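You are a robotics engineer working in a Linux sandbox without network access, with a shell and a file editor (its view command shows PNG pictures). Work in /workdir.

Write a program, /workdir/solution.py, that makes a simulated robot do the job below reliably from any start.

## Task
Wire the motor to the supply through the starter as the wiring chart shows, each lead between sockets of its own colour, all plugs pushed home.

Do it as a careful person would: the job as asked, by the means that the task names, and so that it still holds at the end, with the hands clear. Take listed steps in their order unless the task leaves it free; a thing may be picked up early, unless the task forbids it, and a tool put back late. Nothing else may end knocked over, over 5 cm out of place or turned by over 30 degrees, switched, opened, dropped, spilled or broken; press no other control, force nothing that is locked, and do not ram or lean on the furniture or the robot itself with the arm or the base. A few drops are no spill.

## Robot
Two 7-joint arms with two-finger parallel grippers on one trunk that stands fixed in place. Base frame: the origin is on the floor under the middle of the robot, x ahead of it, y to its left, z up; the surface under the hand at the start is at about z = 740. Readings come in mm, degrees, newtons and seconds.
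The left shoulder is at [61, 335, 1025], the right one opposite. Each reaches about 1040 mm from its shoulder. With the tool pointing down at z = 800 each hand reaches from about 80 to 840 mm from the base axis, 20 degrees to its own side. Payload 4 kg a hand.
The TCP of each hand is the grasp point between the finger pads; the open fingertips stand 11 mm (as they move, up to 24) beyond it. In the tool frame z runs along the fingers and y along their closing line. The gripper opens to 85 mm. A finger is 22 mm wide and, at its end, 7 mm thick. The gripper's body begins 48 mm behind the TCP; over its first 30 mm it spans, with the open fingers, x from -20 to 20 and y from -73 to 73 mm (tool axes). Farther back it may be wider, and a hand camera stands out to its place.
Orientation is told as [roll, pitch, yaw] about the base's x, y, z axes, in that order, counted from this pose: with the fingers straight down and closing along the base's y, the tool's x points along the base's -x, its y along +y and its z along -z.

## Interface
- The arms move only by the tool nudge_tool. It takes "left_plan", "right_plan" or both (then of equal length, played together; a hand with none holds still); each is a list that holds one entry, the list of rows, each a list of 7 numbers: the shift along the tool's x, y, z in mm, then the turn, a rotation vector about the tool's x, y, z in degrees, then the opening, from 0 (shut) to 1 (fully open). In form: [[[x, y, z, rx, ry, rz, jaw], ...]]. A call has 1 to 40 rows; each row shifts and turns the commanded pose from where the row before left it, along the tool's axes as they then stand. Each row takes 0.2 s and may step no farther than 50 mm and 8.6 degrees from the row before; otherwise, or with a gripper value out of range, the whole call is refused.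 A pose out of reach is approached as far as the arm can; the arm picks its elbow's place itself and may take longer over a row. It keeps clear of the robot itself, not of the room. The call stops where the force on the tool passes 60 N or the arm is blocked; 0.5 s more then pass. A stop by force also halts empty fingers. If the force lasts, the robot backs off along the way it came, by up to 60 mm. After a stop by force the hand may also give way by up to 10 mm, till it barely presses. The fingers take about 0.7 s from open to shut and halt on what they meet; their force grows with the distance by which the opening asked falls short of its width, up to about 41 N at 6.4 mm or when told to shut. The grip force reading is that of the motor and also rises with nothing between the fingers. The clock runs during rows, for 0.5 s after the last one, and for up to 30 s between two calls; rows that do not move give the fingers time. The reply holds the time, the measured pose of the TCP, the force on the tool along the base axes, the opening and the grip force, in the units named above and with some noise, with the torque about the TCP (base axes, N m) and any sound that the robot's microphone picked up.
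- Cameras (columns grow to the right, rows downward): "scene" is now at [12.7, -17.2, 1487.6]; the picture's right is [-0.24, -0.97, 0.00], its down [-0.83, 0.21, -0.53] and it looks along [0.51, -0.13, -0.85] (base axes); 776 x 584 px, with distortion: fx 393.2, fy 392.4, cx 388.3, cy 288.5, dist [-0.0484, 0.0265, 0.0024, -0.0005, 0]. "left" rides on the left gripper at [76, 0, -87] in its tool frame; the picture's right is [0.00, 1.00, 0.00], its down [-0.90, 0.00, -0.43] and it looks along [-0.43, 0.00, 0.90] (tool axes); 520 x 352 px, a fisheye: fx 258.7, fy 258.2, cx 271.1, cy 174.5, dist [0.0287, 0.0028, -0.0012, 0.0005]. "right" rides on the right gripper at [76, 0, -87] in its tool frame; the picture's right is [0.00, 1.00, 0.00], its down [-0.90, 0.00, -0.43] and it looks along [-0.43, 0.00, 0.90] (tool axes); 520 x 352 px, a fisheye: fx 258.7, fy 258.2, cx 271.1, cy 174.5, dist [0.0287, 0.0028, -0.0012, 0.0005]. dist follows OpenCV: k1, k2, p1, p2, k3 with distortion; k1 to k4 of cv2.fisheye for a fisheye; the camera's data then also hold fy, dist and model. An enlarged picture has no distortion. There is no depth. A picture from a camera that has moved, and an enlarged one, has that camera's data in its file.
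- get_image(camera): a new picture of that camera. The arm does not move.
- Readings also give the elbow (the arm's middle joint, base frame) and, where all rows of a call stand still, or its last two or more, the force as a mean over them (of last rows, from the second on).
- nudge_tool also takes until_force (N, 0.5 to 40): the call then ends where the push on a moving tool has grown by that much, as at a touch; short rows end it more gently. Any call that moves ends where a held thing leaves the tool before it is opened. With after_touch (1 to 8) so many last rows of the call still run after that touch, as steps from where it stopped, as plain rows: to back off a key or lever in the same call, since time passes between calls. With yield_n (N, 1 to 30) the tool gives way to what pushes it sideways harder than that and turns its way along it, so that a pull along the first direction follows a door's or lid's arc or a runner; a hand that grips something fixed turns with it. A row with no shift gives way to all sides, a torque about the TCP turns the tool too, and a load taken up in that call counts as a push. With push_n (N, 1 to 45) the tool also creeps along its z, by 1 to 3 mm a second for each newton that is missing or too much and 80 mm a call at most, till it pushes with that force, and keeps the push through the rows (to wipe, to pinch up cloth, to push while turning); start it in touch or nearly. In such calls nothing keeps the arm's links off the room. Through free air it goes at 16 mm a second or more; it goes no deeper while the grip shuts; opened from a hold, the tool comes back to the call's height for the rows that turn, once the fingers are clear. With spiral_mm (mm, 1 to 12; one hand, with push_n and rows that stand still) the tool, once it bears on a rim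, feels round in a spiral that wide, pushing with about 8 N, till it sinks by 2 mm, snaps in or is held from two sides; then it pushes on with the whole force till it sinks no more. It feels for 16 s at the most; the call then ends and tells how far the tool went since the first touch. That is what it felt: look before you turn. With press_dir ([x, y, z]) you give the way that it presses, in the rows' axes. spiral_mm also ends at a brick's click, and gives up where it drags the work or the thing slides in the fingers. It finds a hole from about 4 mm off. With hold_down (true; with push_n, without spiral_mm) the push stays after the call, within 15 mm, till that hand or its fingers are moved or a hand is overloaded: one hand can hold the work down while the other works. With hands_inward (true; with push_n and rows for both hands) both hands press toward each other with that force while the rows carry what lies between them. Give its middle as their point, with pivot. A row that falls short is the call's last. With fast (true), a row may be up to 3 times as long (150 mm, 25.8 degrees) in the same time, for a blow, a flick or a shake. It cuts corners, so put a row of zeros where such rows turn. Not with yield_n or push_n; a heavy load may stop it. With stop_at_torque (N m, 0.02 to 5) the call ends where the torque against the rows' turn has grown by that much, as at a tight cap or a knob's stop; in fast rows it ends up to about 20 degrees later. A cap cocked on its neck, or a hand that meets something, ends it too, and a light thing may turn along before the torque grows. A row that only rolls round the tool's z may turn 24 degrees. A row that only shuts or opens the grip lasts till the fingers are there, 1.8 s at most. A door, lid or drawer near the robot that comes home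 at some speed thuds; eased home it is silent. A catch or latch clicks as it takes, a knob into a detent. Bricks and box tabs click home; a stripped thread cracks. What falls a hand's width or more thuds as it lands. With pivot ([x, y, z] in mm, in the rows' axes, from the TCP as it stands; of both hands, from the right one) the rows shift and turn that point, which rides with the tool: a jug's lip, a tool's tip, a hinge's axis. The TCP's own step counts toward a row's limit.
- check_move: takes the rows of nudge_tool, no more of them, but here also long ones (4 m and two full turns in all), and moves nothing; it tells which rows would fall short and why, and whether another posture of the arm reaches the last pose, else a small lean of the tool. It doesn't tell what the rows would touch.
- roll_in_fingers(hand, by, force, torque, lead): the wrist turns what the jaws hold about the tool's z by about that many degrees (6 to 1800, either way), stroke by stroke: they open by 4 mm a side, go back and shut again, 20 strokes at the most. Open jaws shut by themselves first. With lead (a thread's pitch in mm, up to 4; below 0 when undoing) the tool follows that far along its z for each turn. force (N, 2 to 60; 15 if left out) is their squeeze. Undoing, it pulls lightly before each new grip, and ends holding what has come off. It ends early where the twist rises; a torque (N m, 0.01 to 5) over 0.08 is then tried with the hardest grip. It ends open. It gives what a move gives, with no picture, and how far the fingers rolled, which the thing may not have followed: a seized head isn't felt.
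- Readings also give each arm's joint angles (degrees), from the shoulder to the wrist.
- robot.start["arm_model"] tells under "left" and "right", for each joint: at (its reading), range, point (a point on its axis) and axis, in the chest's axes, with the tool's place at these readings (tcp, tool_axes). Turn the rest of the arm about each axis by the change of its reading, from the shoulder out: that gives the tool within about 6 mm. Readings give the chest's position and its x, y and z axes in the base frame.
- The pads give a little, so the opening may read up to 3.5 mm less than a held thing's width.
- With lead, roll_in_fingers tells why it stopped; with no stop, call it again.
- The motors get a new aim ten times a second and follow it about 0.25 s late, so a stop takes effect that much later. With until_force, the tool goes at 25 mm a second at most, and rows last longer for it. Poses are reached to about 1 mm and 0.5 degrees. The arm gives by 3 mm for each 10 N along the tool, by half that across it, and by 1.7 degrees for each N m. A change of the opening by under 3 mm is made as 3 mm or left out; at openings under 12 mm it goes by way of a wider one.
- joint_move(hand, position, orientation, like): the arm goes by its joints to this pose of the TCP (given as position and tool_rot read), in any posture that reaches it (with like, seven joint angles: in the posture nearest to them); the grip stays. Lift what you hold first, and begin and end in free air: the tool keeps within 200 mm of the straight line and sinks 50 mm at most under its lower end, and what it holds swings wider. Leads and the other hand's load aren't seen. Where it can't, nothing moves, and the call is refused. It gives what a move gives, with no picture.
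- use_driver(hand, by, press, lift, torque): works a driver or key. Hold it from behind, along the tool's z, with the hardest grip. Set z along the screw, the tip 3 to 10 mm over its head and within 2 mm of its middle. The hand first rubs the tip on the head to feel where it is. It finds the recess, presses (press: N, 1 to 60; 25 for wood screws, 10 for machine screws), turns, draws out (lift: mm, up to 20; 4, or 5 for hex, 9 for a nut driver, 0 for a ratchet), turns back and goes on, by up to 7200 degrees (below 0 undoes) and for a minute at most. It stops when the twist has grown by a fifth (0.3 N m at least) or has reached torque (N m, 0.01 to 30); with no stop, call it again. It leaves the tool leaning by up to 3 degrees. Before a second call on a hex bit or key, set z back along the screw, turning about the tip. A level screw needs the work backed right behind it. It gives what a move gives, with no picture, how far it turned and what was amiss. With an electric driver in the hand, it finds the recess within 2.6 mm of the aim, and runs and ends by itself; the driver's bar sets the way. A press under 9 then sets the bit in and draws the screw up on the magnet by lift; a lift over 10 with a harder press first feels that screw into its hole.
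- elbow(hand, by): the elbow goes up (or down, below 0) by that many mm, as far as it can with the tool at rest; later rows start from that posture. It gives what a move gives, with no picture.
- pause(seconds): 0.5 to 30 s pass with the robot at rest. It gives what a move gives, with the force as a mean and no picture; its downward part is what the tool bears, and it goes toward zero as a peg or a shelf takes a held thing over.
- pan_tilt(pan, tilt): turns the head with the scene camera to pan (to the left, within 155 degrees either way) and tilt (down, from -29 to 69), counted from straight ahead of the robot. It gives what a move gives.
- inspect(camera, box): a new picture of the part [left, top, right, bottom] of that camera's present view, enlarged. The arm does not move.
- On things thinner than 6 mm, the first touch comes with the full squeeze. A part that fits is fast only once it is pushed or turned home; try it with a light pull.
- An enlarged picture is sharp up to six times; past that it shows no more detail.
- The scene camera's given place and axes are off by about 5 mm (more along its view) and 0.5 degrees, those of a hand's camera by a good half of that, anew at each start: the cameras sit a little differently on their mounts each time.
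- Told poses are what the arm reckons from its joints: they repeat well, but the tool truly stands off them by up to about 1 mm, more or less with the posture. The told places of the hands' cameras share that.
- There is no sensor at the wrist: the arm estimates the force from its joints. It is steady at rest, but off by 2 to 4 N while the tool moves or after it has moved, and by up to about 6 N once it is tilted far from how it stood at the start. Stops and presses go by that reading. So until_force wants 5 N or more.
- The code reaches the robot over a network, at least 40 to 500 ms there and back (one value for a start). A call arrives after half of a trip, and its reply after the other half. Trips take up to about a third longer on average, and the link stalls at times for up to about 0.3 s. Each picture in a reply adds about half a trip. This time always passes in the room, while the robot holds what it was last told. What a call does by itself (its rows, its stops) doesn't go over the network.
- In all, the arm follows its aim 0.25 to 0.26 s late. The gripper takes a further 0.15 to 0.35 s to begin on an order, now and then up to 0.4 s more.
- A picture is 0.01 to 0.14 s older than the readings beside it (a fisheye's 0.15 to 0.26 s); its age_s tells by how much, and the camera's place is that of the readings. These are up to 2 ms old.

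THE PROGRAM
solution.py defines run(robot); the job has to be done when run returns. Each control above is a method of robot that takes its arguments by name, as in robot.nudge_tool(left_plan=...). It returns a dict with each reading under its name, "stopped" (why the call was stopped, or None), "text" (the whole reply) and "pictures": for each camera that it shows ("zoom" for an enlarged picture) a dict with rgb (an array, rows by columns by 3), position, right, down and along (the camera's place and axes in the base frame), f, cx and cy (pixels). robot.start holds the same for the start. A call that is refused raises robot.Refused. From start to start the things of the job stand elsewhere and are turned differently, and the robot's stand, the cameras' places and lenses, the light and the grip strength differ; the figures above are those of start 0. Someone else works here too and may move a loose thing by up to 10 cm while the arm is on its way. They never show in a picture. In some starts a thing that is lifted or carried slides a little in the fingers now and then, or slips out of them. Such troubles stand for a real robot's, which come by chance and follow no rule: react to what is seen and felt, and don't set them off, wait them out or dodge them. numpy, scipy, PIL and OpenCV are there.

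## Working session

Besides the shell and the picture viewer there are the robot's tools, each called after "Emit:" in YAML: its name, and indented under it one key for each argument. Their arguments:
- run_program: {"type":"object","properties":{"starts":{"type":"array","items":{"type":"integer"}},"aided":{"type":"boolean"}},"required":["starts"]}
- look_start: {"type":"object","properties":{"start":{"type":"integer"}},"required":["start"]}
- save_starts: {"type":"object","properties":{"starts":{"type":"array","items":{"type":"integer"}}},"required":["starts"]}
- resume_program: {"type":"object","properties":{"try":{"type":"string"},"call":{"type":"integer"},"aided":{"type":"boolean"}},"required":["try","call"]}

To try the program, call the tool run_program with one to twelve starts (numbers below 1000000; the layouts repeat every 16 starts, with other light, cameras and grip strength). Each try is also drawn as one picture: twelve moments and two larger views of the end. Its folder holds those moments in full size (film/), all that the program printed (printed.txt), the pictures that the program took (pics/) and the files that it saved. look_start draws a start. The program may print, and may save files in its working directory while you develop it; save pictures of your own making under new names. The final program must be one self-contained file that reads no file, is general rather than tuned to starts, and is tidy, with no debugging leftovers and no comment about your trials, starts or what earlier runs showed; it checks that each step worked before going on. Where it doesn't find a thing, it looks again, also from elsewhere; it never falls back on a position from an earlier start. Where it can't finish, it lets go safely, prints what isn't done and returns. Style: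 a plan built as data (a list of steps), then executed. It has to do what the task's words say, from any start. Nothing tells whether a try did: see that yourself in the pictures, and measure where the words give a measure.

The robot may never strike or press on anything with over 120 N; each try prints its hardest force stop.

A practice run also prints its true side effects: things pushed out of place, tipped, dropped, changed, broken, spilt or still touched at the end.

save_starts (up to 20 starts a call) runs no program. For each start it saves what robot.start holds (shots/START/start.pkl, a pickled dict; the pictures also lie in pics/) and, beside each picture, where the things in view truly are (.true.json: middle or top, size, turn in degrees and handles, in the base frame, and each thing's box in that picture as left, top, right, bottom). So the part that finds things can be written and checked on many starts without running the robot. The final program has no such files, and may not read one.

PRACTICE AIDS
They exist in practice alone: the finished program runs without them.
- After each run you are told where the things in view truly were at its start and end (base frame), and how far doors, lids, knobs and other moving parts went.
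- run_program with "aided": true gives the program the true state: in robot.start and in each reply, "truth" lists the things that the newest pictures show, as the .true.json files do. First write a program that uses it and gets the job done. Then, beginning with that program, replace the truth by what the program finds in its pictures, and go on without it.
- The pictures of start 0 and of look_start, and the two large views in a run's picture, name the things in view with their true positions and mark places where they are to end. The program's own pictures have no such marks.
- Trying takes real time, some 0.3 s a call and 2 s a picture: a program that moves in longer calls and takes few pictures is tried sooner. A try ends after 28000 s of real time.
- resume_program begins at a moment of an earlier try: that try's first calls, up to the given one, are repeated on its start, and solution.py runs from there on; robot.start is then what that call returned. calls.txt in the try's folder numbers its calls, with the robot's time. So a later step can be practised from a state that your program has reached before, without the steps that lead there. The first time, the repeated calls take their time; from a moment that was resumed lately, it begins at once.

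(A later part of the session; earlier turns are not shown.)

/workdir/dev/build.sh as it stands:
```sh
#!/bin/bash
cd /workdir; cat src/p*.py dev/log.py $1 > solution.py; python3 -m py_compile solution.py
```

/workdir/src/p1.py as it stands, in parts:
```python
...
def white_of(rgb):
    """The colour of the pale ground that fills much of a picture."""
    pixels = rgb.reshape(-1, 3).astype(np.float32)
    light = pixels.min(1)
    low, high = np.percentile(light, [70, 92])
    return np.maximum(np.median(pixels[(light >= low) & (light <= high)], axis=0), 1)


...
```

Emit:
save_starts:
  starts: [200,201,202,203,204,205,206,207,208,209,210,211,212,213,214,215,216,217,218,219]

```text
shots/200: start.pkl, pics/000_scene.true.json, pics/000_right.true.json, pics/000_left.true.json
shots/201: start.pkl, pics/000_scene.true.json, pics/000_right.true.json, pics/000_left.true.json
shots/202: start.pkl, pics/000_scene.true.json, pics/000_right.true.json, pics/000_left.true.json
shots/203: start.pkl, pics/000_scene.true.json, pics/000_right.true.json, pics/000_left.true.json
shots/204: start.pkl, pics/000_scene.true.json, pics/000_right.true.json, pics/000_left.true.json
shots/205: start.pkl, pics/000_scene.true.json, pics/000_right.true.json, pics/000_left.true.json
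shots/206: start.pkl, pics/000_scene.true.json, pics/000_right.true.json, pics/000_left.true.json
shots/207: start.pkl, pics/000_scene.true.json, pics/000_right.true.json, pics/000_left.true.json
shots/208: start.pkl, pics/000_scene.true.json, pics/000_right.true.json, pics/000_left.true.json
shots/209: start.pkl, pics/000_scene.true.json, pics/000_right.true.json, pics/000_left.true.json
shots/210: start.pkl, pics/000_scene.true.json, pics/000_right.true.json, pics/000_left.true.json
shots/211: start.pkl, pics/000_scene.true.json, pics/000_right.true.json, pics/000_left.true.json
shots/212: start.pkl, pics/000_scene.true.json, pics/000_right.true.json, pics/000_left.true.json
shots/213: start.pkl, pics/000_scene.true.json, pics/000_right.true.json, pics/000_left.true.json
shots/214: start.pkl, pics/000_scene.true.json, pics/000_right.true.json, pics/000_left.true.json
shots/215: start.pkl, pics/000_scene.true.json, pics/000_right.true.json, pics/000_left.true.json
shots/216: start.pkl, pics/000_scene.true.json, pics/000_right.true.json, pics/000_left.true.json
shots/217: start.pkl, pics/000_scene.true.json, pics/000_right.true.json, pics/000_left.true.json
shots/218: start.pkl, pics/000_scene.true.json, pics/000_right.true.json, pics/000_left.true.json
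shots/219: start.pkl, pics/000_scene.true.json, pics/000_right.true.json, pics/000_left.true.json
```

Emit:
save_starts:
  starts: [220,221,222,223,224,225,226,227,228,229,230,231,232,233,234,235,236,237,238,239]

```text
shots/220: start.pkl, pics/000_scene.true.json, pics/000_right.true.json, pics/000_left.true.json
shots/221: start.pkl, pics/000_scene.true.json, pics/000_right.true.json, pics/000_left.true.json
shots/222: start.pkl, pics/000_scene.true.json, pics/000_right.true.json, pics/000_left.true.json
shots/223: start.pkl, pics/000_scene.true.json, pics/000_right.true.json, pics/000_left.true.json
shots/224: start.pkl, pics/000_scene.true.json, pics/000_right.true.json, pics/000_left.true.json
shots/225: start.pkl, pics/000_scene.true.json, pics/000_right.true.json, pics/000_left.true.json
shots/226: start.pkl, pics/000_scene.true.json, pics/000_right.true.json, pics/000_left.true.json
shots/227: start.pkl, pics/000_scene.true.json, pics/000_right.true.json, pics/000_left.true.json
shots/228: start.pkl, pics/000_scene.true.json, pics/000_right.true.json, pics/000_left.true.json
shots/229: start.pkl, pics/000_scene.true.json, pics/000_right.true.json, pics/000_left.true.json
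shots/230: start.pkl, pics/000_scene.true.json, pics/000_right.true.json, pics/000_left.true.json
shots/231: start.pkl, pics/000_scene.true.json, pics/000_right.true.json, pics/000_left.true.json
shots/232: start.pkl, pics/000_scene.true.json, pics/000_right.true.json, pics/000_left.true.json
shots/233: start.pkl, pics/000_scene.true.json, pics/000_right.true.json, pics/000_left.true.json
shots/234: start.pkl, pics/000_scene.true.json, pics/000_right.true.json, pics/000_left.true.json
shots/235: start.pkl, pics/000_scene.true.json, pics/000_right.true.json, pics/000_left.true.json
shots/236: start.pkl, pics/000_scene.true.json, pics/000_right.true.json, pics/000_left.true.json
shots/237: start.pkl, pics/000_scene.true.json, pics/000_right.true.json, pics/000_left.true.json
shots/238: start.pkl, pics/000_scene.true.json, pics/000_right.true.json, pics/000_left.true.json
shots/239: start.pkl, pics/000_scene.true.json, pics/000_right.true.json, pics/000_left.true.json
```

Emit:
save_starts:
  starts: [240,241,242,243,244,245,246,247,248,249,250,251,252,253,254,255,256,257,258,259]

```text
shots/240: start.pkl, pics/000_scene.true.json, pics/000_right.true.json, pics/000_left.true.json
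shots/241: start.pkl, pics/000_scene.true.json, pics/000_right.true.json, pics/000_left.true.json
shots/242: start.pkl, pics/000_scene.true.json, pics/000_right.true.json, pics/000_left.true.json
shots/243: start.pkl, pics/000_scene.true.json, pics/000_right.true.json, pics/000_left.true.json
shots/244: start.pkl, pics/000_scene.true.json, pics/000_right.true.json, pics/000_left.true.json
shots/245: start.pkl, pics/000_scene.true.json, pics/000_right.true.json, pics/000_left.true.json
shots/246: start.pkl, pics/000_scene.true.json, pics/000_right.true.json, pics/000_left.true.json
shots/247: start.pkl, pics/000_scene.true.json, pics/000_right.true.json, pics/000_left.true.json
shots/248: start.pkl, pics/000_scene.true.json, pics/000_right.true.json, pics/000_left.true.json
shots/249: start.pkl, pics/000_scene.true.json, pics/000_right.true.json, pics/000_left.true.json
shots/250: start.pkl, pics/000_scene.true.json, pics/000_right.true.json, pics/000_left.true.json
shots/251: start.pkl, pics/000_scene.true.json, pics/000_right.true.json, pics/000_left.true.json
shots/252: start.pkl, pics/000_scene.true.json, pics/000_right.true.json, pics/000_left.true.json
shots/253: start.pkl, pics/000_scene.true.json, pics/000_right.true.json, pics/000_left.true.json
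shots/254: start.pkl, pics/000_scene.true.json, pics/000_right.true.json, pics/000_left.true.json
shots/255: start.pkl, pics/000_scene.true.json, pics/000_right.true.json, pics/000_left.true.json
shots/256: start.pkl, pics/000_scene.true.json, pics/000_right.true.json, pics/000_left.true.json
shots/257: start.pkl, pics/000_scene.true.json, pics/000_right.true.json, pics/000_left.true.json
shots/258: start.pkl, pics/000_scene.true.json, pics/000_right.true.json, pics/000_left.true.json
shots/259: start.pkl, pics/000_scene.true.json, pics/000_right.true.json, pics/000_left.true.json
```

Emit:
save_starts:
  starts: [260,261,262,263,264,265,266,267,268,269,270,271,272,273,274,275,276,277,278,279]

```text
shots/260: start.pkl, pics/000_scene.true.json, pics/000_right.true.json, pics/000_left.true.json
shots/261: start.pkl, pics/000_scene.true.json, pics/000_right.true.json, pics/000_left.true.json
shots/262: start.pkl, pics/000_scene.true.json, pics/000_right.true.json, pics/000_left.true.json
shots/263: start.pkl, pics/000_scene.true.json, pics/000_right.true.json, pics/000_left.true.json
shots/264: start.pkl, pics/000_scene.true.json, pics/000_right.true.json, pics/000_left.true.json
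shots/265: start.pkl, pics/000_scene.true.json, pics/000_right.true.json, pics/000_left.true.json
shots/266: start.pkl, pics/000_scene.true.json, pics/000_right.true.json, pics/000_left.true.json
shots/267: start.pkl, pics/000_scene.true.json, pics/000_right.true.json, pics/000_left.true.json
shots/268: start.pkl, pics/000_scene.true.json, pics/000_right.true.json, pics/000_left.true.json
shots/269: start.pkl, pics/000_scene.true.json, pics/000_right.true.json, pics/000_left.true.json
shots/270: start.pkl, pics/000_scene.true.json, pics/000_right.true.json, pics/000_left.true.json
shots/271: start.pkl, pics/000_scene.true.json, pics/000_right.true.json, pics/000_left.true.json
shots/272: start.pkl, pics/000_scene.true.json, pics/000_right.true.json, pics/000_left.true.json
shots/273: start.pkl, pics/000_scene.true.json, pics/000_right.true.json, pics/000_left.true.json
shots/274: start.pkl, pics/000_scene.true.json, pics/000_right.true.json, pics/000_left.true.json
shots/275: start.pkl, pics/000_scene.true.json, pics/000_right.true.json, pics/000_left.true.json
shots/276: start.pkl, pics/000_scene.true.json, pics/000_right.true.json, pics/000_left.true.json
shots/277: start.pkl, pics/000_scene.true.json, pics/000_right.true.json, pics/000_left.true.json
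shots/278: start.pkl, pics/000_scene.true.json, pics/000_right.true.json, pics/000_left.true.json
shots/279: start.pkl, pics/000_scene.true.json, pics/000_right.true.json, pics/000_left.true.json
```

Emit:
save_starts:
  starts: [280,281,282,283,284,285,286,287,288,289,290,291,292,293,294,295,296,297,298,299]

```text
shots/280: start.pkl, pics/000_scene.true.json, pics/000_right.true.json, pics/000_left.true.json
shots/281: start.pkl, pics/000_scene.true.json, pics/000_right.true.json, pics/000_left.true.json
shots/282: start.pkl, pics/000_scene.true.json, pics/000_right.true.json, pics/000_left.true.json
shots/283: start.pkl, pics/000_scene.true.json, pics/000_right.true.json, pics/000_left.true.json
shots/284: start.pkl, pics/000_scene.true.json, pics/000_right.true.json, pics/000_left.true.json
shots/285: start.pkl, pics/000_scene.true.json, pics/000_right.true.json, pics/000_left.true.json
shots/286: start.pkl, pics/000_scene.true.json, pics/000_right.true.json, pics/000_left.true.json
shots/287: start.pkl, pics/000_scene.true.json, pics/000_right.true.json, pics/000_left.true.json
shots/288: start.pkl, pics/000_scene.true.json, pics/000_right.true.json, pics/000_left.true.json
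shots/289: start.pkl, pics/000_scene.true.json, pics/000_right.true.json, pics/000_left.true.json
shots/290: start.pkl, pics/000_scene.true.json, pics/000_right.true.json, pics/000_left.true.json
shots/291: start.pkl, pics/000_scene.true.json, pics/000_right.true.json, pics/000_left.true.json
shots/292: start.pkl, pics/000_scene.true.json, pics/000_right.true.json, pics/000_left.true.json
shots/293: start.pkl, pics/000_scene.true.json, pics/000_right.true.json, pics/000_left.true.json
shots/294: start.pkl, pics/000_scene.true.json, pics/000_right.true.json, pics/000_left.true.json
shots/295: start.pkl, pics/000_scene.true.json, pics/000_right.true.json, pics/000_left.true.json
shots/296: start.pkl, pics/000_scene.true.json, pics/000_right.true.json, pics/000_left.true.json
shots/297: start.pkl, pics/000_scene.true.json, pics/000_right.true.json, pics/000_left.true.json
shots/298: start.pkl, pics/000_scene.true.json, pics/000_right.true.json, pics/000_left.true.json
shots/299: start.pkl, pics/000_scene.true.json, pics/000_right.true.json, pics/000_left.true.json
```

```bash
cd /workdir; cat > tmp/ext.py <<'E'
exec(open('dev/off.py').read())
def feats(d):
    f={}
    for cam in ('scene','left','right'):
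        rgb=np.array(Image.open(f'{d}/pics/000_{cam}.png').convert('RGB')).astype(np.float32)
        w=white_of(rgb); g=rgb.mean(-1)/w.mean()
        hf=g-cv2.GaussianBlur(g,(0,0),1); lf=cv2.GaussianBlur(g,(0,0),2)-cv2.GaussianBlur(g,(0,0),4)
        flat=(abs(lf)<.002)&(g>.6)
        hsv=cv2.cvtColor(rgb/w,cv2.COLOR_RGB2HSV)
        for k,v in dict(light=w.mean(),rb=w[0]/w[2],g=2*w[1]/(w[0]+w[2]),sharp=np.percentile(abs(hf),99)/np.percentile(abs(lf),99),noise=100*np.median(abs(hf[flat])),dark=np.percentile(g[60:-60,100:-100],3)).items(): f[cam[0]+'_'+k]=float(v)
    return f
new={s:feats(f'shots/{s}') for s in range(200,300)}
old=[feats(d) for d in glob.glob('runs/03[068]_start*')+[f'shots/{s}' for s in range(16)]]
for k in new[200]:
    o=sorted(new,key=lambda s:new[s][k]); v=[f[k] for f in old]
    print('%-8s run %.2f..%.2f  low %s  high %s'%(k,min(v),max(v),' '.join('%d:%.2f'%(s,new[s][k]) for s in o[:2]),' '.join('%d:%.2f'%(s,new[s][k]) for s in o[-2:])))
E
python3 tmp/ext.py
```

```text
s_light  run 138.67..240.33  low 208:129.67 226:143.67  high 220:213.00 251:223.67
s_rb     run 0.84..1.15  low 284:0.85 238:0.85  high 243:1.08 253:1.09
s_g      run 0.98..1.04  low 204:0.97 255:0.98  high 268:1.04 221:1.04
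s_sharp  run 0.90..1.75  low 290:0.91 282:0.91  high 213:1.65 280:1.67
s_noise  run 0.16..0.74  low 263:0.17 220:0.18  high 210:0.74 208:0.93
s_dark   run 0.15..0.21  low 229:0.14 276:0.15  high 267:0.21 251:0.21
l_light  run 168.67..246.00  low 287:163.67 229:164.00  high 270:248.00 295:254.67
l_rb     run 0.92..1.30  low 259:0.88 237:0.90  high 263:1.13 253:1.14
l_g      run 0.98..1.03  low 218:0.98 275:0.98  high 292:1.04 205:1.04
l_sharp  run 0.51..1.53  low 281:0.49 263:0.52  high 288:1.42 268:1.43
l_noise  run 0.15..0.66  low 270:0.09 295:0.10  high 204:0.66 229:0.69
l_dark   run 0.15..0.21  low 255:0.15 298:0.15  high 214:0.23 211:0.23
r_light  run 158.33..255.00  low 287:143.00 278:158.67  high 231:246.00 220:247.67
r_rb     run 0.89..1.15  low 237:0.88 284:0.88  high 234:1.22 290:1.22
r_g      run 0.98..1.05  low 204:0.97 290:0.98  high 241:1.04 225:1.04
r_sharp  run 0.55..1.50  low 264:0.51 285:0.58  high 287:1.46 208:1.46
r_noise  run 0.15..0.62  low 220:0.12 291:0.15  high 236:0.64 277:0.67
r_dark   run 0.15..0.21  low 298:0.13 287:0.14  high 202:0.22 261:0.22
```

```bash
cd /workdir; dev/build.sh dev/e0.py; ls runs | tail -1
```

```text
038_start158
```

Emit:
run_program:
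  starts: [139,208,295,287,220,290,229,251,237,204,264,281]

```text
start 139: the program ran to its end; ended at 948 s after 671 calls; force stops 0; side effects: none; picture: runs/044_start139/film.png
truly, at the start (base frame, mm): yellow lead middle [523.0, 11.0, 743.0]; yellow plug middle [625.0, 65.0, 747.0], turned -74.0 degrees; yellow plug middle [640.0, 23.0, 747.0], turned -73.0 degrees; green lead middle [487.0, 316.0, 743.0]; green plug middle [579.0, 388.0, 747.0], turned -63.0 degrees; green plug middle [600.0, 347.0, 747.0], turned -63.0 degrees; red lead middle [466.0, -137.0, 743.0]; red plug middle [580.0, -111.0, 747.0], turned -88.0 degrees; red plug middle [581.0, -157.0, 747.0], turned -88.0 degrees; blue lead middle [384.0, 168.0, 743.0]; blue plug middle [481.0, 232.0, 747.0], turned -68.0 degrees; blue plug middle [499.0, 189.0, 747.0], turned -68.0 degrees; black lead middle [542.0, -405.0, 743.0]; black plug middle [656.0, -382.0, 747.0], turned -90.0 degrees; black plug middle [657.0, -428.0, 747.0], turned -90.0 degrees; yellow lead middle [514.0, -278.0, 743.0]
truly, at the end (base frame, mm): yellow lead middle [563.0, 197.0, 769.0]; yellow plug middle [656.0, 86.0, 785.0], turned -90.0 degrees; yellow plug middle [657.0, 302.0, 785.0], turned 90.0 degrees; green lead middle [558.0, 158.0, 775.0]; green plug middle [656.0, 266.0, 785.0], turned -90.0 degrees; green plug middle [656.0, 50.0, 785.0], turned -90.0 degrees; red lead middle [549.0, -238.0, 764.0]; red plug middle [656.0, -166.0, 785.0], turned -90.0 degrees; red plug middle [655.0, -310.0, 785.0], turned -90.0 degrees; blue lead middle [563.0, 83.0, 769.0]; blue plug middle [656.0, -22.0, 785.0], turned 90.0 degrees; blue plug middle [657.0, 194.0, 785.0], turned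 -90.0 degrees; black lead middle [557.0, 51.0, 775.0]; black plug middle [656.0, 158.0, 785.0], turned -90.0 degrees; black plug middle [655.0, -58.0, 785.0], turned -90.0 degrees; yellow lead middle [555.0, -158.0, 761.0]
All eight leads are plugged in and home.

start 208: the program ran to its end; ended at 1264 s after 818 calls; force stops 5, the hardest at 82 N; side effects: none; picture: runs/044_start208/film.png
truly, at the start (base frame, mm): yellow lead middle [395.0, -134.0, 743.0]; yellow plug middle [502.0, -87.0, 747.0], turned -77.0 degrees; yellow plug middle [512.0, -132.0, 747.0], turned -77.0 degrees; green lead middle [513.0, 175.0, 743.0]; green plug middle [596.0, 255.0, 747.0], turned -54.0 degrees; green plug middle [623.0, 218.0, 747.0], turned -54.0 degrees; red lead middle [352.0, -344.0, 743.0]; red plug middle [459.0, -297.0, 747.0], turned -77.0 degrees; red plug middle [469.0, -342.0, 747.0], turned -77.0 degrees; blue lead middle [371.0, 44.0, 743.0]; blue plug middle [477.0, 94.0, 747.0], turned -76.0 degrees; blue plug middle [487.0, 50.0, 747.0], turned -76.0 degrees; black lead middle [280.0, -471.0, 743.0]; black plug middle [397.0, -470.0, 747.0], turned -100.0 degrees; black plug middle [388.0, -515.0, 747.0], turned -100.0 degrees; yellow lead middle [411.0, -430.0, 743.0]
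truly, at the end (base frame, mm): yellow lead middle [533.0, 58.0, 808.0]; yellow plug middle [554.0, -64.0, 785.0], turned -90.0 degrees; yellow plug middle [553.0, 152.0, 785.0], turned 89.0 degrees; green lead middle [461.0, 11.0, 778.0]; green plug middle [556.0, -100.0, 785.0], turned -90.0 degrees; green plug middle [556.0, 116.0, 785.0], turned 90.0 degrees; red lead middle [449.0, -388.0, 765.0]; red plug middle [556.0, -316.0, 785.0], turned -90.0 degrees; red plug middle [555.0, -460.0, 785.0], turned -90.0 degrees; blue lead middle [461.0, -67.0, 774.0]; blue plug middle [556.0, -172.0, 785.0], turned 90.0 degrees; blue plug middle [556.0, 44.0, 785.0], turned -90.0 degrees; black lead middle [458.0, -100.0, 775.0]; black plug middle [556.0, 8.0, 785.0], turned -90.0 degrees; black plug middle [556.0, -208.0, 785.0], turned -90.0 degrees; yellow lead middle [455.0, -309.0, 759.0]
L3 to 5: there is no room for the fingers at the red plug; looking again
L3 to 5: there is no room for the fingers at the red plug; looking again
L3 to 5: something is in the way of the fingers; looking again
L3 to 5: the red plug has slid in the fingers; looking again
L3 to 5: the red plug has slid in the fingers; looking again
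Not done: check L1: the left hand did not arrive (out of reach)
No plug is home in: L1

start 295: the program ran to its end; ended at 1048 s after 726 calls; force stops 0; side effects: none; picture: runs/044_start295/film.png
truly, at the start (base frame, mm): yellow lead middle [505.0, -92.0, 743.0]; yellow plug middle [622.0, -86.0, 747.0], turned -98.0 degrees; yellow plug middle [615.0, -131.0, 747.0], turned -98.0 degrees; green lead middle [410.0, 149.0, 743.0]; green plug middle [515.0, 199.0, 747.0], turned -76.0 degrees; green plug middle [527.0, 155.0, 747.0], turned -76.0 degrees; red lead middle [437.0, -270.0, 743.0]; red plug middle [553.0, -277.0, 747.0], turned -104.0 degrees; red plug middle [542.0, -321.0, 747.0], turned -104.0 degrees; blue lead middle [420.0, 62.0, 743.0]; blue plug middle [531.0, 99.0, 747.0], turned -83.0 degrees; blue plug middle [537.0, 53.0, 747.0], turned -83.0 degrees; black lead middle [528.0, -566.0, 743.0]; black plug middle [626.0, -502.0, 747.0], turned -68.0 degrees; black plug middle [643.0, -545.0, 747.0], turned -68.0 degrees; yellow lead middle [517.0, -360.0, 743.0]
truly, at the end (base frame, mm): yellow lead middle [563.0, 47.0, 765.0]; yellow plug middle [656.0, -64.0, 785.0], turned -90.0 degrees; yellow plug middle [656.0, 152.0, 785.0], turned 89.0 degrees; green lead middle [577.0, 8.0, 779.0]; green plug middle [656.0, 116.0, 785.0], turned 90.0 degrees; green plug middle [655.0, -100.0, 785.0], turned 89.0 degrees; red lead middle [557.0, -29.0, 770.0]; red plug middle [655.0, 79.0, 785.0], turned -89.0 degrees; red plug middle [655.0, -136.0, 785.0], turned -90.0 degrees; blue lead middle [560.0, -67.0, 776.0]; blue plug middle [655.0, -172.0, 785.0], turned 90.0 degrees; blue plug middle [656.0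, 44.0, 785.0], turned -90.0 degrees; black lead middle [560.0, -104.0, 783.0]; black plug middle [656.0, -209.0, 785.0], turned 92.0 degrees; black plug middle [655.0, 8.0, 785.0], turned -90.0 degrees; yellow lead middle [549.0, -317.0, 764.0]
L2 to 3: the green plug has slid in the fingers; looking again
C to A1: the plug slipped out of the fingers; looking again
All eight leads are plugged in and home.

start 287: the program ran to its end; ended at 1009 s after 713 calls; force stops 0; side effects: none; picture: runs/044_start287/film.png
truly, at the start (base frame, mm): yellow lead middle [396.0, -118.0, 743.0]; yellow plug middle [510.0, -93.0, 747.0], turned -89.0 degrees; yellow plug middle [511.0, -139.0, 747.0], turned -89.0 degrees; green lead middle [440.0, 156.0, 744.0]; green plug middle [539.0, 214.0, 747.0], turned -70.0 degrees; green plug middle [556.0, 174.0, 747.0], turned -73.0 degrees; red lead middle [384.0, -325.0, 743.0]; red plug middle [488.0, -272.0, 747.0], turned -74.0 degrees; red plug middle [500.0, -316.0, 747.0], turned -74.0 degrees; blue lead middle [434.0, 102.0, 744.0]; blue plug middle [549.0, 101.0, 747.0], turned -102.0 degrees; blue plug middle [545.0, 71.0, 747.0], turned -94.0 degrees; black lead middle [473.0, -506.0, 743.0]; black plug middle [588.0, -486.0, 747.0], turned -91.0 degrees; black plug middle [587.0, -532.0, 747.0], turned -91.0 degrees; yellow lead middle [431.0, -438.0, 743.0]
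truly, at the end (base frame, mm): yellow lead middle [514.0, 47.0, 765.0]; yellow plug middle [606.0, -64.0, 785.0], turned -90.0 degrees; yellow plug middle [606.0, 152.0, 785.0], turned 90.0 degrees; green lead middle [509.0, 6.0, 773.0]; green plug middle [607.0, 116.0, 785.0], turned -90.0 degrees; green plug middle [606.0, -100.0, 785.0], turned -90.0 degrees; red lead middle [498.0, -384.0, 770.0]; red plug middle [606.0, -316.0, 785.0], turned -90.0 degrees; red plug middle [606.0, -460.0, 785.0], turned -90.0 degrees; blue lead middle [514.0, -67.0, 767.0]; blue plug middle [606.0, -172.0, 785.0], turned 90.0 degrees; blue plug middle [606.0, 44.0, 785.0], turned -90.0 degrees; black lead middle [508.0, -100.0, 775.0]; black plug middle [606.0, 8.0, 785.0], turned -90.0 degrees; black plug middle [606.0, -208.0, 785.0], turned -90.0 degrees; yellow lead middle [499.0, -316.0, 764.0]
All eight leads are plugged in and home.

start 220: the program ran to its end; ended at 1382 s after 803 calls; force stops 0; side effects: none; picture: runs/044_start220/film.png
truly, at the start (base frame, mm): yellow lead middle [466.0, 119.0, 745.0]; yellow plug middle [581.0, 108.0, 747.0], turned -105.0 degrees; yellow plug middle [569.0, 64.0, 747.0], turned -108.0 degrees; green lead middle [426.0, 382.0, 743.0]; green plug middle [542.0, 393.0, 747.0], turned -95.0 degrees; green plug middle [538.0, 348.0, 747.0], turned -95.0 degrees; red lead middle [428.0, -124.0, 743.0]; red plug middle [541.0, -96.0, 747.0], turned -87.0 degrees; red plug middle [544.0, -141.0, 747.0], turned -87.0 degrees; blue lead middle [411.0, 279.0, 743.0]; blue plug middle [527.0, 296.0, 747.0], turned -93.0 degrees; blue plug middle [525.0, 250.0, 747.0], turned -93.0 degrees; black lead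 middle [441.0, -354.0, 743.0]; black plug middle [528.0, -276.0, 747.0], turned -59.0 degrees; black plug middle [551.0, -316.0, 747.0], turned -59.0 degrees; yellow lead middle [421.0, -201.0, 743.0]
truly, at the end (base frame, mm): yellow lead middle [511.0, 242.0, 764.0]; yellow plug middle [606.0, 352.0, 785.0], turned -90.0 degrees; yellow plug middle [605.0, 136.0, 785.0], turned -90.0 degrees; green lead middle [508.0, 208.0, 779.0]; green plug middle [605.0, 316.0, 785.0], turned -90.0 degrees; green plug middle [606.0, 100.0, 785.0], turned -90.0 degrees; red lead middle [497.0, -188.0, 772.0]; red plug middle [606.0, -116.0, 785.0], turned -90.0 degrees; red plug middle [606.0, -260.0, 785.0], turned -90.0 degrees; blue lead middle [517.0, 116.0, 786.0]; blue plug middle [606.0, 28.0, 785.0], turned 90.0 degrees; blue plug middle [605.0, 243.0, 785.0], turned -89.0 degrees; black lead middle [515.0, 98.0, 778.0]; black plug middle [606.0, -8.0, 785.0], turned -94.0 degrees; black plug middle [606.0, 208.0, 785.0], turned -90.0 degrees; yellow lead middle [500.0, -113.0, 767.0]
C to A1: the black plug has slid in the fingers; looking again
C to A1: the plug slipped out of the fingers; looking again
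All eight leads are plugged in and home.

start 290: the program ran to its end; ended at 1050 s after 714 calls; force stops 0; side effects: none; picture: runs/044_start290/film.png
truly, at the start (base frame, mm): yellow lead middle [409.0, -42.0, 743.0]; yellow plug middle [518.0, 1.0, 747.0], turned -80.0 degrees; yellow plug middle [526.0, -44.0, 747.0], turned -80.0 degrees; green lead middle [384.0, 319.0, 743.0]; green plug middle [496.0, 284.0, 747.0], turned -118.0 degrees; green plug middle [474.0, 244.0, 747.0], turned -118.0 degrees; red lead middle [400.0, -211.0, 743.0]; red plug middle [516.0, -193.0, 747.0], turned -92.0 degrees; red plug middle [514.0, -238.0, 747.0], turned -92.0 degrees; blue lead middle [379.0, 234.0, 743.0]; blue plug middle [484.0, 181.0, 747.0], turned -128.0 degrees; blue plug middle [454.0, 144.0, 747.0], turned -127.0 degrees; black lead middle [331.0, -377.0, 743.0]; black plug middle [446.0, -357.0, 747.0], turned -92.0 degrees; black plug middle [445.0, -403.0, 747.0], turned -91.0 degrees; yellow lead middle [473.0, -338.0, 743.0]
truly, at the end (base frame, mm): yellow lead middle [511.0, 144.0, 764.0]; yellow plug middle [605.0, 252.0, 785.0], turned -90.0 degrees; yellow plug middle [606.0, 36.0, 785.0], turned -90.0 degrees; green lead middle [508.0, 106.0, 773.0]; green plug middle [606.0, 216.0, 785.0], turned -90.0 degrees; green plug middle [606.0, 0.0, 785.0], turned -90.0 degrees; red lead middle [497.0, -284.0, 776.0]; red plug middle [606.0, -216.0, 785.0], turned -90.0 degrees; red plug middle [606.0, -360.0, 785.0], turned -90.0 degrees; blue lead middle [513.0, 33.0, 767.0]; blue plug middle [606.0, -72.0, 785.0], turned 90.0 degrees; blue plug middle [606.0, 144.0, 785.0], turned -90.0 degrees; black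 lead middle [511.0, -4.0, 780.0]; black plug middle [606.0, -108.0, 785.0], turned 90.0 degrees; black plug middle [606.0, 108.0, 785.0], turned -90.0 degrees; yellow lead middle [501.0, -213.0, 768.0]
All eight leads are plugged in and home.

start 229: the program ran to its end; ended at 1230 s after 691 calls; force stops 0; side effects: none; picture: runs/044_start229/film.png
truly, at the start (base frame, mm): yellow lead middle [384.0, 15.0, 743.0]; yellow plug middle [496.0, 48.0, 747.0], turned -85.0 degrees; yellow plug middle [500.0, 2.0, 747.0], turned -85.0 degrees; green lead middle [342.0, 333.0, 743.0]; green plug middle [459.0, 342.0, 747.0], turned -97.0 degrees; green plug middle [453.0, 296.0, 747.0], turned -97.0 degrees; red lead middle [391.0, -130.0, 743.0]; red plug middle [506.0, -115.0, 747.0], turned -94.0 degrees; red plug middle [503.0, -160.0, 747.0], turned -94.0 degrees; blue lead middle [249.0, 144.0, 741.0]; blue plug middle [358.0, 185.0, 747.0], turned -80.0 degrees; blue plug middle [365.0, 140.0, 747.0], turned -83.0 degrees; black lead middle [379.0, -416.0, 743.0]; black plug middle [472.0, -346.0, 747.0], turned -64.0 degrees; black plug middle [492.0, -387.0, 747.0], turned -64.0 degrees; yellow lead middle [384.0, -315.0, 743.0]
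truly, at the end (base frame, mm): yellow lead middle [465.0, 198.0, 763.0]; yellow plug middle [556.0, 86.0, 785.0], turned -90.0 degrees; yellow plug middle [557.0, 302.0, 785.0], turned 90.0 degrees; green lead middle [460.0, 149.0, 783.0]; green plug middle [556.0, 50.0, 785.0], turned 90.0 degrees; green plug middle [556.0, 266.0, 785.0], turned -90.0 degrees; red lead middle [449.0, -235.0, 766.0]; red plug middle [556.0, -166.0, 785.0], turned -90.0 degrees; red plug middle [556.0, -310.0, 785.0], turned -90.0 degrees; blue lead middle [470.0, 93.0, 773.0]; blue plug middle [556.0, -22.0, 785.0], turned -90.0 degrees; blue plug middle [556.0, 194.0, 785.0], turned 89.0 degrees; black lead middle [457.0, 51.0, 780.0]; black plug middle [556.0, 158.0, 785.0], turned -90.0 degrees; black plug middle [556.0, -58.0, 785.0], turned -89.0 degrees; yellow lead middle [456.0, -158.0, 768.0]
All eight leads are plugged in and home.

start 251: the program ran to its end; ended at 1212 s after 678 calls; force stops 0; side effects: none; picture: runs/044_start251/film.png
truly, at the start (base frame, mm): yellow lead middle [523.0, 11.0, 743.0]; yellow plug middle [625.0, 65.0, 747.0], turned -74.0 degrees; yellow plug middle [640.0, 23.0, 747.0], turned -73.0 degrees; green lead middle [487.0, 316.0, 743.0]; green plug middle [579.0, 388.0, 747.0], turned -63.0 degrees; green plug middle [600.0, 347.0, 747.0], turned -63.0 degrees; red lead middle [466.0, -137.0, 743.0]; red plug middle [580.0, -111.0, 747.0], turned -88.0 degrees; red plug middle [581.0, -157.0, 747.0], turned -88.0 degrees; blue lead middle [384.0, 168.0, 743.0]; blue plug middle [481.0, 232.0, 747.0], turned -68.0 degrees; blue plug middle [499.0, 189.0, 747.0], turned -68.0 degrees; black lead middle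 [542.0, -405.0, 743.0]; black plug middle [656.0, -382.0, 747.0], turned -90.0 degrees; black plug middle [657.0, -428.0, 747.0], turned -90.0 degrees; yellow lead middle [514.0, -278.0, 743.0]
truly, at the end (base frame, mm): yellow lead middle [564.0, 197.0, 768.0]; yellow plug middle [656.0, 86.0, 785.0], turned -90.0 degrees; yellow plug middle [657.0, 302.0, 785.0], turned 90.0 degrees; green lead middle [558.0, 158.0, 774.0]; green plug middle [657.0, 266.0, 785.0], turned -90.0 degrees; green plug middle [656.0, 50.0, 785.0], turned -90.0 degrees; red lead middle [547.0, -238.0, 772.0]; red plug middle [656.0, -166.0, 785.0], turned -90.0 degrees; red plug middle [656.0, -310.0, 785.0], turned -90.0 degrees; blue lead middle [563.0, 83.0, 768.0]; blue plug middle [655.0, -22.0, 785.0], turned 89.0 degrees; blue plug middle [657.0, 194.0, 785.0], turned -90.0 degrees; black lead middle [557.0, 51.0, 775.0]; black plug middle [655.0, 158.0, 785.0], turned -90.0 degrees; black plug middle [655.0, -58.0, 785.0], turned -90.0 degrees; yellow lead middle [551.0, -161.0, 768.0]
All eight leads are plugged in and home.

start 237: the program ran to its end; ended at 1017 s after 668 calls; force stops 0; side effects: none; picture: runs/044_start237/film.png
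truly, at the start (base frame, mm): yellow lead middle [567.0, 40.0, 743.0]; yellow plug middle [684.0, 51.0, 747.0], turned -96.0 degrees; yellow plug middle [679.0, 5.0, 747.0], turned -96.0 degrees; green lead middle [593.0, 417.0, 743.0]; green plug middle [709.0, 402.0, 747.0], turned -108.0 degrees; green plug middle [695.0, 359.0, 747.0], turned -108.0 degrees; red lead middle [537.0, -119.0, 743.0]; red plug middle [653.0, -118.0, 747.0], turned -98.0 degrees; red plug middle [646.0, -162.0, 747.0], turned -103.0 degrees; blue lead middle [508.0, 264.0, 743.0]; blue plug middle [625.0, 275.0, 747.0], turned -96.0 degrees; blue plug middle [620.0, 229.0, 747.0], turned -96.0 degrees; black lead middle [440.0, -291.0, 743.0]; black plug middle [556.0, -304.0, 747.0], turned -107.0 degrees; black plug middle [542.0, -348.0, 747.0], turned -107.0 degrees; yellow lead middle [543.0, -205.0, 743.0]
truly, at the end (base frame, mm): yellow lead middle [615.0, 198.0, 766.0]; yellow plug middle [706.0, 86.0, 785.0], turned -90.0 degrees; yellow plug middle [706.0, 302.0, 785.0], turned 90.0 degrees; green lead middle [608.0, 157.0, 774.0]; green plug middle [706.0, 266.0, 785.0], turned -90.0 degrees; green plug middle [706.0, 50.0, 785.0], turned -90.0 degrees; red lead middle [628.0, 121.0, 772.0]; red plug middle [706.0, 14.0, 785.0], turned -91.0 degrees; red plug middle [706.0, 230.0, 785.0], turned -90.0 degrees; blue lead middle [611.0, 83.0, 769.0]; blue plug middle [705.0, -22.0, 785.0], turned 90.0 degrees; blue plug middle [706.0, 194.0, 785.0], turned -90.0 degrees; black lead middle [607.0, 49.0, 775.0]; black plug middle [706.0, 158.0, 785.0], turned -90.0 degrees; black plug middle [705.0, -58.0, 785.0], turned -90.0 degrees; yellow lead middle [599.0,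 -166.0, 764.0]
C to A1: the plug slipped out of the fingers; looking again
All eight leads are plugged in and home.

start 204: the program ran to its end; ended at 1201 s after 711 calls; force stops 0; side effects: none; picture: runs/044_start204/film.png
truly, at the start (base frame, mm): yellow lead middle [466.0, 119.0, 745.0]; yellow plug middle [581.0, 108.0, 747.0], turned -105.0 degrees; yellow plug middle [569.0, 64.0, 747.0], turned -108.0 degrees; green lead middle [426.0, 382.0, 743.0]; green plug middle [542.0, 393.0, 747.0], turned -95.0 degrees; green plug middle [538.0, 348.0, 747.0], turned -95.0 degrees; red lead middle [428.0, -124.0, 743.0]; red plug middle [541.0, -96.0, 747.0], turned -87.0 degrees; red plug middle [544.0, -141.0, 747.0], turned -87.0 degrees; blue lead middle [411.0, 279.0, 743.0]; blue plug middle [527.0, 296.0, 747.0], turned -93.0 degrees; blue plug middle [525.0, 250.0, 747.0], turned -93.0 degrees; black lead middle [441.0, -354.0, 743.0]; black plug middle [528.0, -276.0, 747.0], turned -59.0 degrees; black plug middle [551.0, -316.0, 747.0], turned -59.0 degrees; yellow lead middle [421.0, -201.0, 743.0]
truly, at the end (base frame, mm): yellow lead middle [511.0, 242.0, 764.0]; yellow plug middle [605.0, 352.0, 785.0], turned -90.0 degrees; yellow plug middle [606.0, 136.0, 785.0], turned -90.0 degrees; green lead middle [508.0, 206.0, 776.0]; green plug middle [607.0, 316.0, 785.0], turned -90.0 degrees; green plug middle [606.0, 100.0, 785.0], turned -90.0 degrees; red lead middle [497.0, -188.0, 771.0]; red plug middle [606.0, -116.0, 785.0], turned -90.0 degrees; red plug middle [606.0, -260.0, 785.0], turned -90.0 degrees; blue lead middle [515.0, 134.0, 768.0]; blue plug middle [606.0, 28.0, 785.0], turned -91.0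 degrees; blue plug middle [606.0, 244.0, 785.0], turned -90.0 degrees; black lead middle [511.0, 104.0, 784.0]; black plug middle [606.0, -8.0, 785.0], turned -90.0 degrees; black plug middle [606.0, 208.0, 785.0], turned 90.0 degrees; yellow lead middle [501.0, -111.0, 767.0]
All eight leads are plugged in and home.

start 264: the program ran to its end; ended at 1388 s after 874 calls; force stops 0; side effects: none; picture: runs/044_start264/film.png
truly, at the start (base frame, mm): yellow lead middle [495.0, -90.0, 743.0]; yellow plug middle [604.0, -46.0, 747.0], turned -79.0 degrees; yellow plug middle [612.0, -91.0, 747.0], turned -79.0 degrees; green lead middle [633.0, 245.0, 743.0]; green plug middle [733.0, 305.0, 747.0], turned -70.0 degrees; green plug middle [749.0, 262.0, 747.0], turned -70.0 degrees; red lead middle [512.0, -286.0, 744.0]; red plug middle [613.0, -229.0, 747.0], turned -70.0 degrees; red plug middle [629.0, -271.0, 747.0], turned -73.0 degrees; blue lead middle [560.0, 142.0, 745.0]; blue plug middle [679.0, 169.0, 747.0], turned -85.0 degrees; blue plug middle [670.0, 131.0, 747.0], turned -81.0 degrees; black lead middle [455.0, -487.0, 743.0]; black plug middle [560.0, -434.0, 747.0], turned -75.0 degrees; black plug middle [572.0, -479.0, 747.0], turned -75.0 degrees; yellow lead middle [473.0, -304.0, 743.0]
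truly, at the end (base frame, mm): yellow lead middle [603.0, -277.0, 768.0]; yellow plug middle [706.0, -338.0, 785.0], turned 90.0 degrees; yellow plug middle [706.0, -194.0, 785.0], turned -90.0 degrees; green lead middle [611.0, 62.0, 778.0]; green plug middle [706.0, -50.0, 785.0], turned -90.0 degrees; green plug middle [706.0, 166.0, 785.0], turned 90.0 degrees; red lead middle [600.0, -338.0, 764.0]; red plug middle [706.0, -266.0, 785.0], turned -90.0 degrees; red plug middle [706.0, -410.0, 785.0], turned -90.0 degrees; blue lead middle [611.0, -17.0, 774.0]; blue plug middle [705.0, -122.0, 785.0], turned 90.0 degrees; blue plug middle [706.0, 94.0, 785.0], turned -90.0 degrees; black lead middle [613.0, -56.0, 772.0]; black plug middle [706.0, 58.0, 785.0], turned -90.0 degrees; black plug middle [706.0, -158.0, 785.0], turned -90.0 degrees; yellow lead middle [629.0, 94.0, 773.0]
C to A1: the right hand did not arrive (out of reach); looking again
C to A1: the black plug was missed; looking again
C to A1: something is in the way of the fingers; looking again
C to A1: something is in the way of the fingers; looking again
All eight leads are plugged in and home.

start 281: the program ran to its end; ended at 1128 s after 706 calls; force stops 0; side effects: none; picture: runs/044_start281/film.png
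truly, at the start (base frame, mm): yellow lead middle [381.0, 7.0, 743.0]; yellow plug middle [497.0, 18.0, 747.0], turned -96.0 degrees; yellow plug middle [493.0, -27.0, 747.0], turned -96.0 degrees; green lead middle [500.0, 338.0, 743.0]; green plug middle [616.0, 355.0, 747.0], turned -92.0 degrees; green plug middle [614.0, 309.0, 747.0], turned -92.0 degrees; red lead middle [389.0, -201.0, 743.0]; red plug middle [505.0, -187.0, 747.0], turned -94.0 degrees; red plug middle [501.0, -233.0, 747.0], turned -94.0 degrees; blue lead middle [341.0, 205.0, 743.0]; blue plug middle [458.0, 200.0, 747.0], turned -104.0 degrees; blue plug middle [447.0, 155.0, 747.0], turned -104.0 degrees; black lead middle [296.0, -366.0, 743.0]; black plug middle [413.0, -364.0, 747.0], turned -100.0 degrees; black plug middle [405.0, -409.0, 747.0], turned -100.0 degrees; yellow lead middle [324.0, -269.0, 743.0]
truly, at the end (base frame, mm): yellow lead middle [462.0, 147.0, 770.0]; yellow plug middle [556.0, 36.0, 785.0], turned -90.0 degrees; yellow plug middle [557.0, 252.0, 785.0], turned 90.0 degrees; green lead middle [462.0, 112.0, 777.0]; green plug middle [556.0, 0.0, 785.0], turned -90.0 degrees; green plug middle [557.0, 216.0, 785.0], turned 90.0 degrees; red lead middle [453.0, -293.0, 772.0]; red plug middle [556.0, -360.0, 785.0], turned 91.0 degrees; red plug middle [556.0, -216.0, 785.0], turned -90.0 degrees; blue lead middle [460.0, 37.0, 767.0]; blue plug middle [556.0, 144.0, 785.0], turned -90.0 degrees; blue plug middle [556.0, -72.0, 785.0], turned -90.0 degrees; black lead middle [459.0, -1.0, 771.0]; black plug middle [556.0, 108.0, 785.0], turned -90.0 degrees; black plug middle [556.0, -108.0, 785.0], turned -90.0 degrees; yellow lead middle [452.0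, -212.0, 769.0]
All eight leads are plugged in and home.
```

```bash
cd /workdir && ls && wc -l src/*.py && ls runs/044_start208 && cat runs/044_start208/printed.txt | tail -40
```

```text
__pycache__
dev
pics
runs
shots
solution.py
src
start0
tmp
  252 src/p1.py
  229 src/p2.py
  379 src/p3.py
  398 src/p4.py
   25 src/p5.py
 1283 total
001_map.jpg
002_map.jpg
003_map.jpg
004_held.jpg
005_held.jpg
006_map.jpg
007_held.jpg
008_held.jpg
009_map.jpg
010_held.jpg
011_held.jpg
012_map.jpg
013_held.jpg
014_held.jpg
015_map.jpg
016_map.jpg
017_held.jpg
018_held.jpg
019_map.jpg
020_held.jpg
021_held.jpg
022_map.jpg
023_map.jpg
024_held.jpg
025_held.jpg
026_map.jpg
027_held.jpg
028_held.jpg
029_map.jpg
030_map.jpg
031_map.jpg
032_map.jpg
033_map.jpg
034_held.jpg
035_held.jpg
036_map.jpg
037_held.jpg
038_map.jpg
039_held.jpg
040_map.jpg
041_held.jpg
042_held.jpg
043_map.jpg
044_held.jpg
045_held.jpg
046_map.jpg
047_held.jpg
048_held.jpg
049_map.jpg
050_held.jpg
051_held.jpg
052_map.jpg
053_held.jpg
054_held.jpg
055_map.jpg
056_held.jpg
057_held.jpg
058_map.jpg
059_held.jpg
060_held.jpg
061_map.jpg
062_held.jpg
063_held.jpg
064_map.jpg
065_held.jpg
066_held.jpg
067_held.jpg
068_held.jpg
069_held.jpg
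070_held.jpg
071_held.jpg
072_held.jpg
073_held.jpg
074_held.jpg
075_held.jpg
076_held.jpg
077_held.jpg
078_held.jpg
079_held.jpg
080_map.jpg
calls.txt
film
film.png
fit004.pkl
fit005.pkl
fit007.pkl
fit008.pkl
fit010.pkl
fit011.pkl
fit013.pkl
fit014.pkl
fit017.pkl
fit018.pkl
fit020.pkl
fit021.pkl
fit024.pkl
fit025.pkl
fit027.pkl
fit028.pkl
fit034.pkl
fit035.pkl
fit037.pkl
fit039.pkl
fit041.pkl
fit042.pkl
fit044.pkl
fit045.pkl
fit047.pkl
fit048.pkl
fit050.pkl
fit051.pkl
fit053.pkl
fit054.pkl
fit056.pkl
fit057.pkl
fit059.pkl
fit060.pkl
fit062.pkl
fit063.pkl
fit065.pkl
fit066.pkl
fit067.pkl
fit068.pkl
fit069.pkl
fit070.pkl
fit071.pkl
fit072.pkl
fit073.pkl
fit074.pkl
fit075.pkl
fit076.pkl
fit077.pkl
fit078.pkl
fit079.pkl
log.txt
pics
printed.txt
solution.py
L3 to 5: there is no room for the fingers at the red plug; looking again
L3 to 5: there is no room for the fingers at the red plug; looking again
L3 to 5: something is in the way of the fingers; looking again
L3 to 5: the red plug has slid in the fingers; looking again
L3 to 5: the red plug has slid in the fingers; looking again
Not done: check L1: the left hand did not arrive (out of reach)
No plug is home in: L1
```

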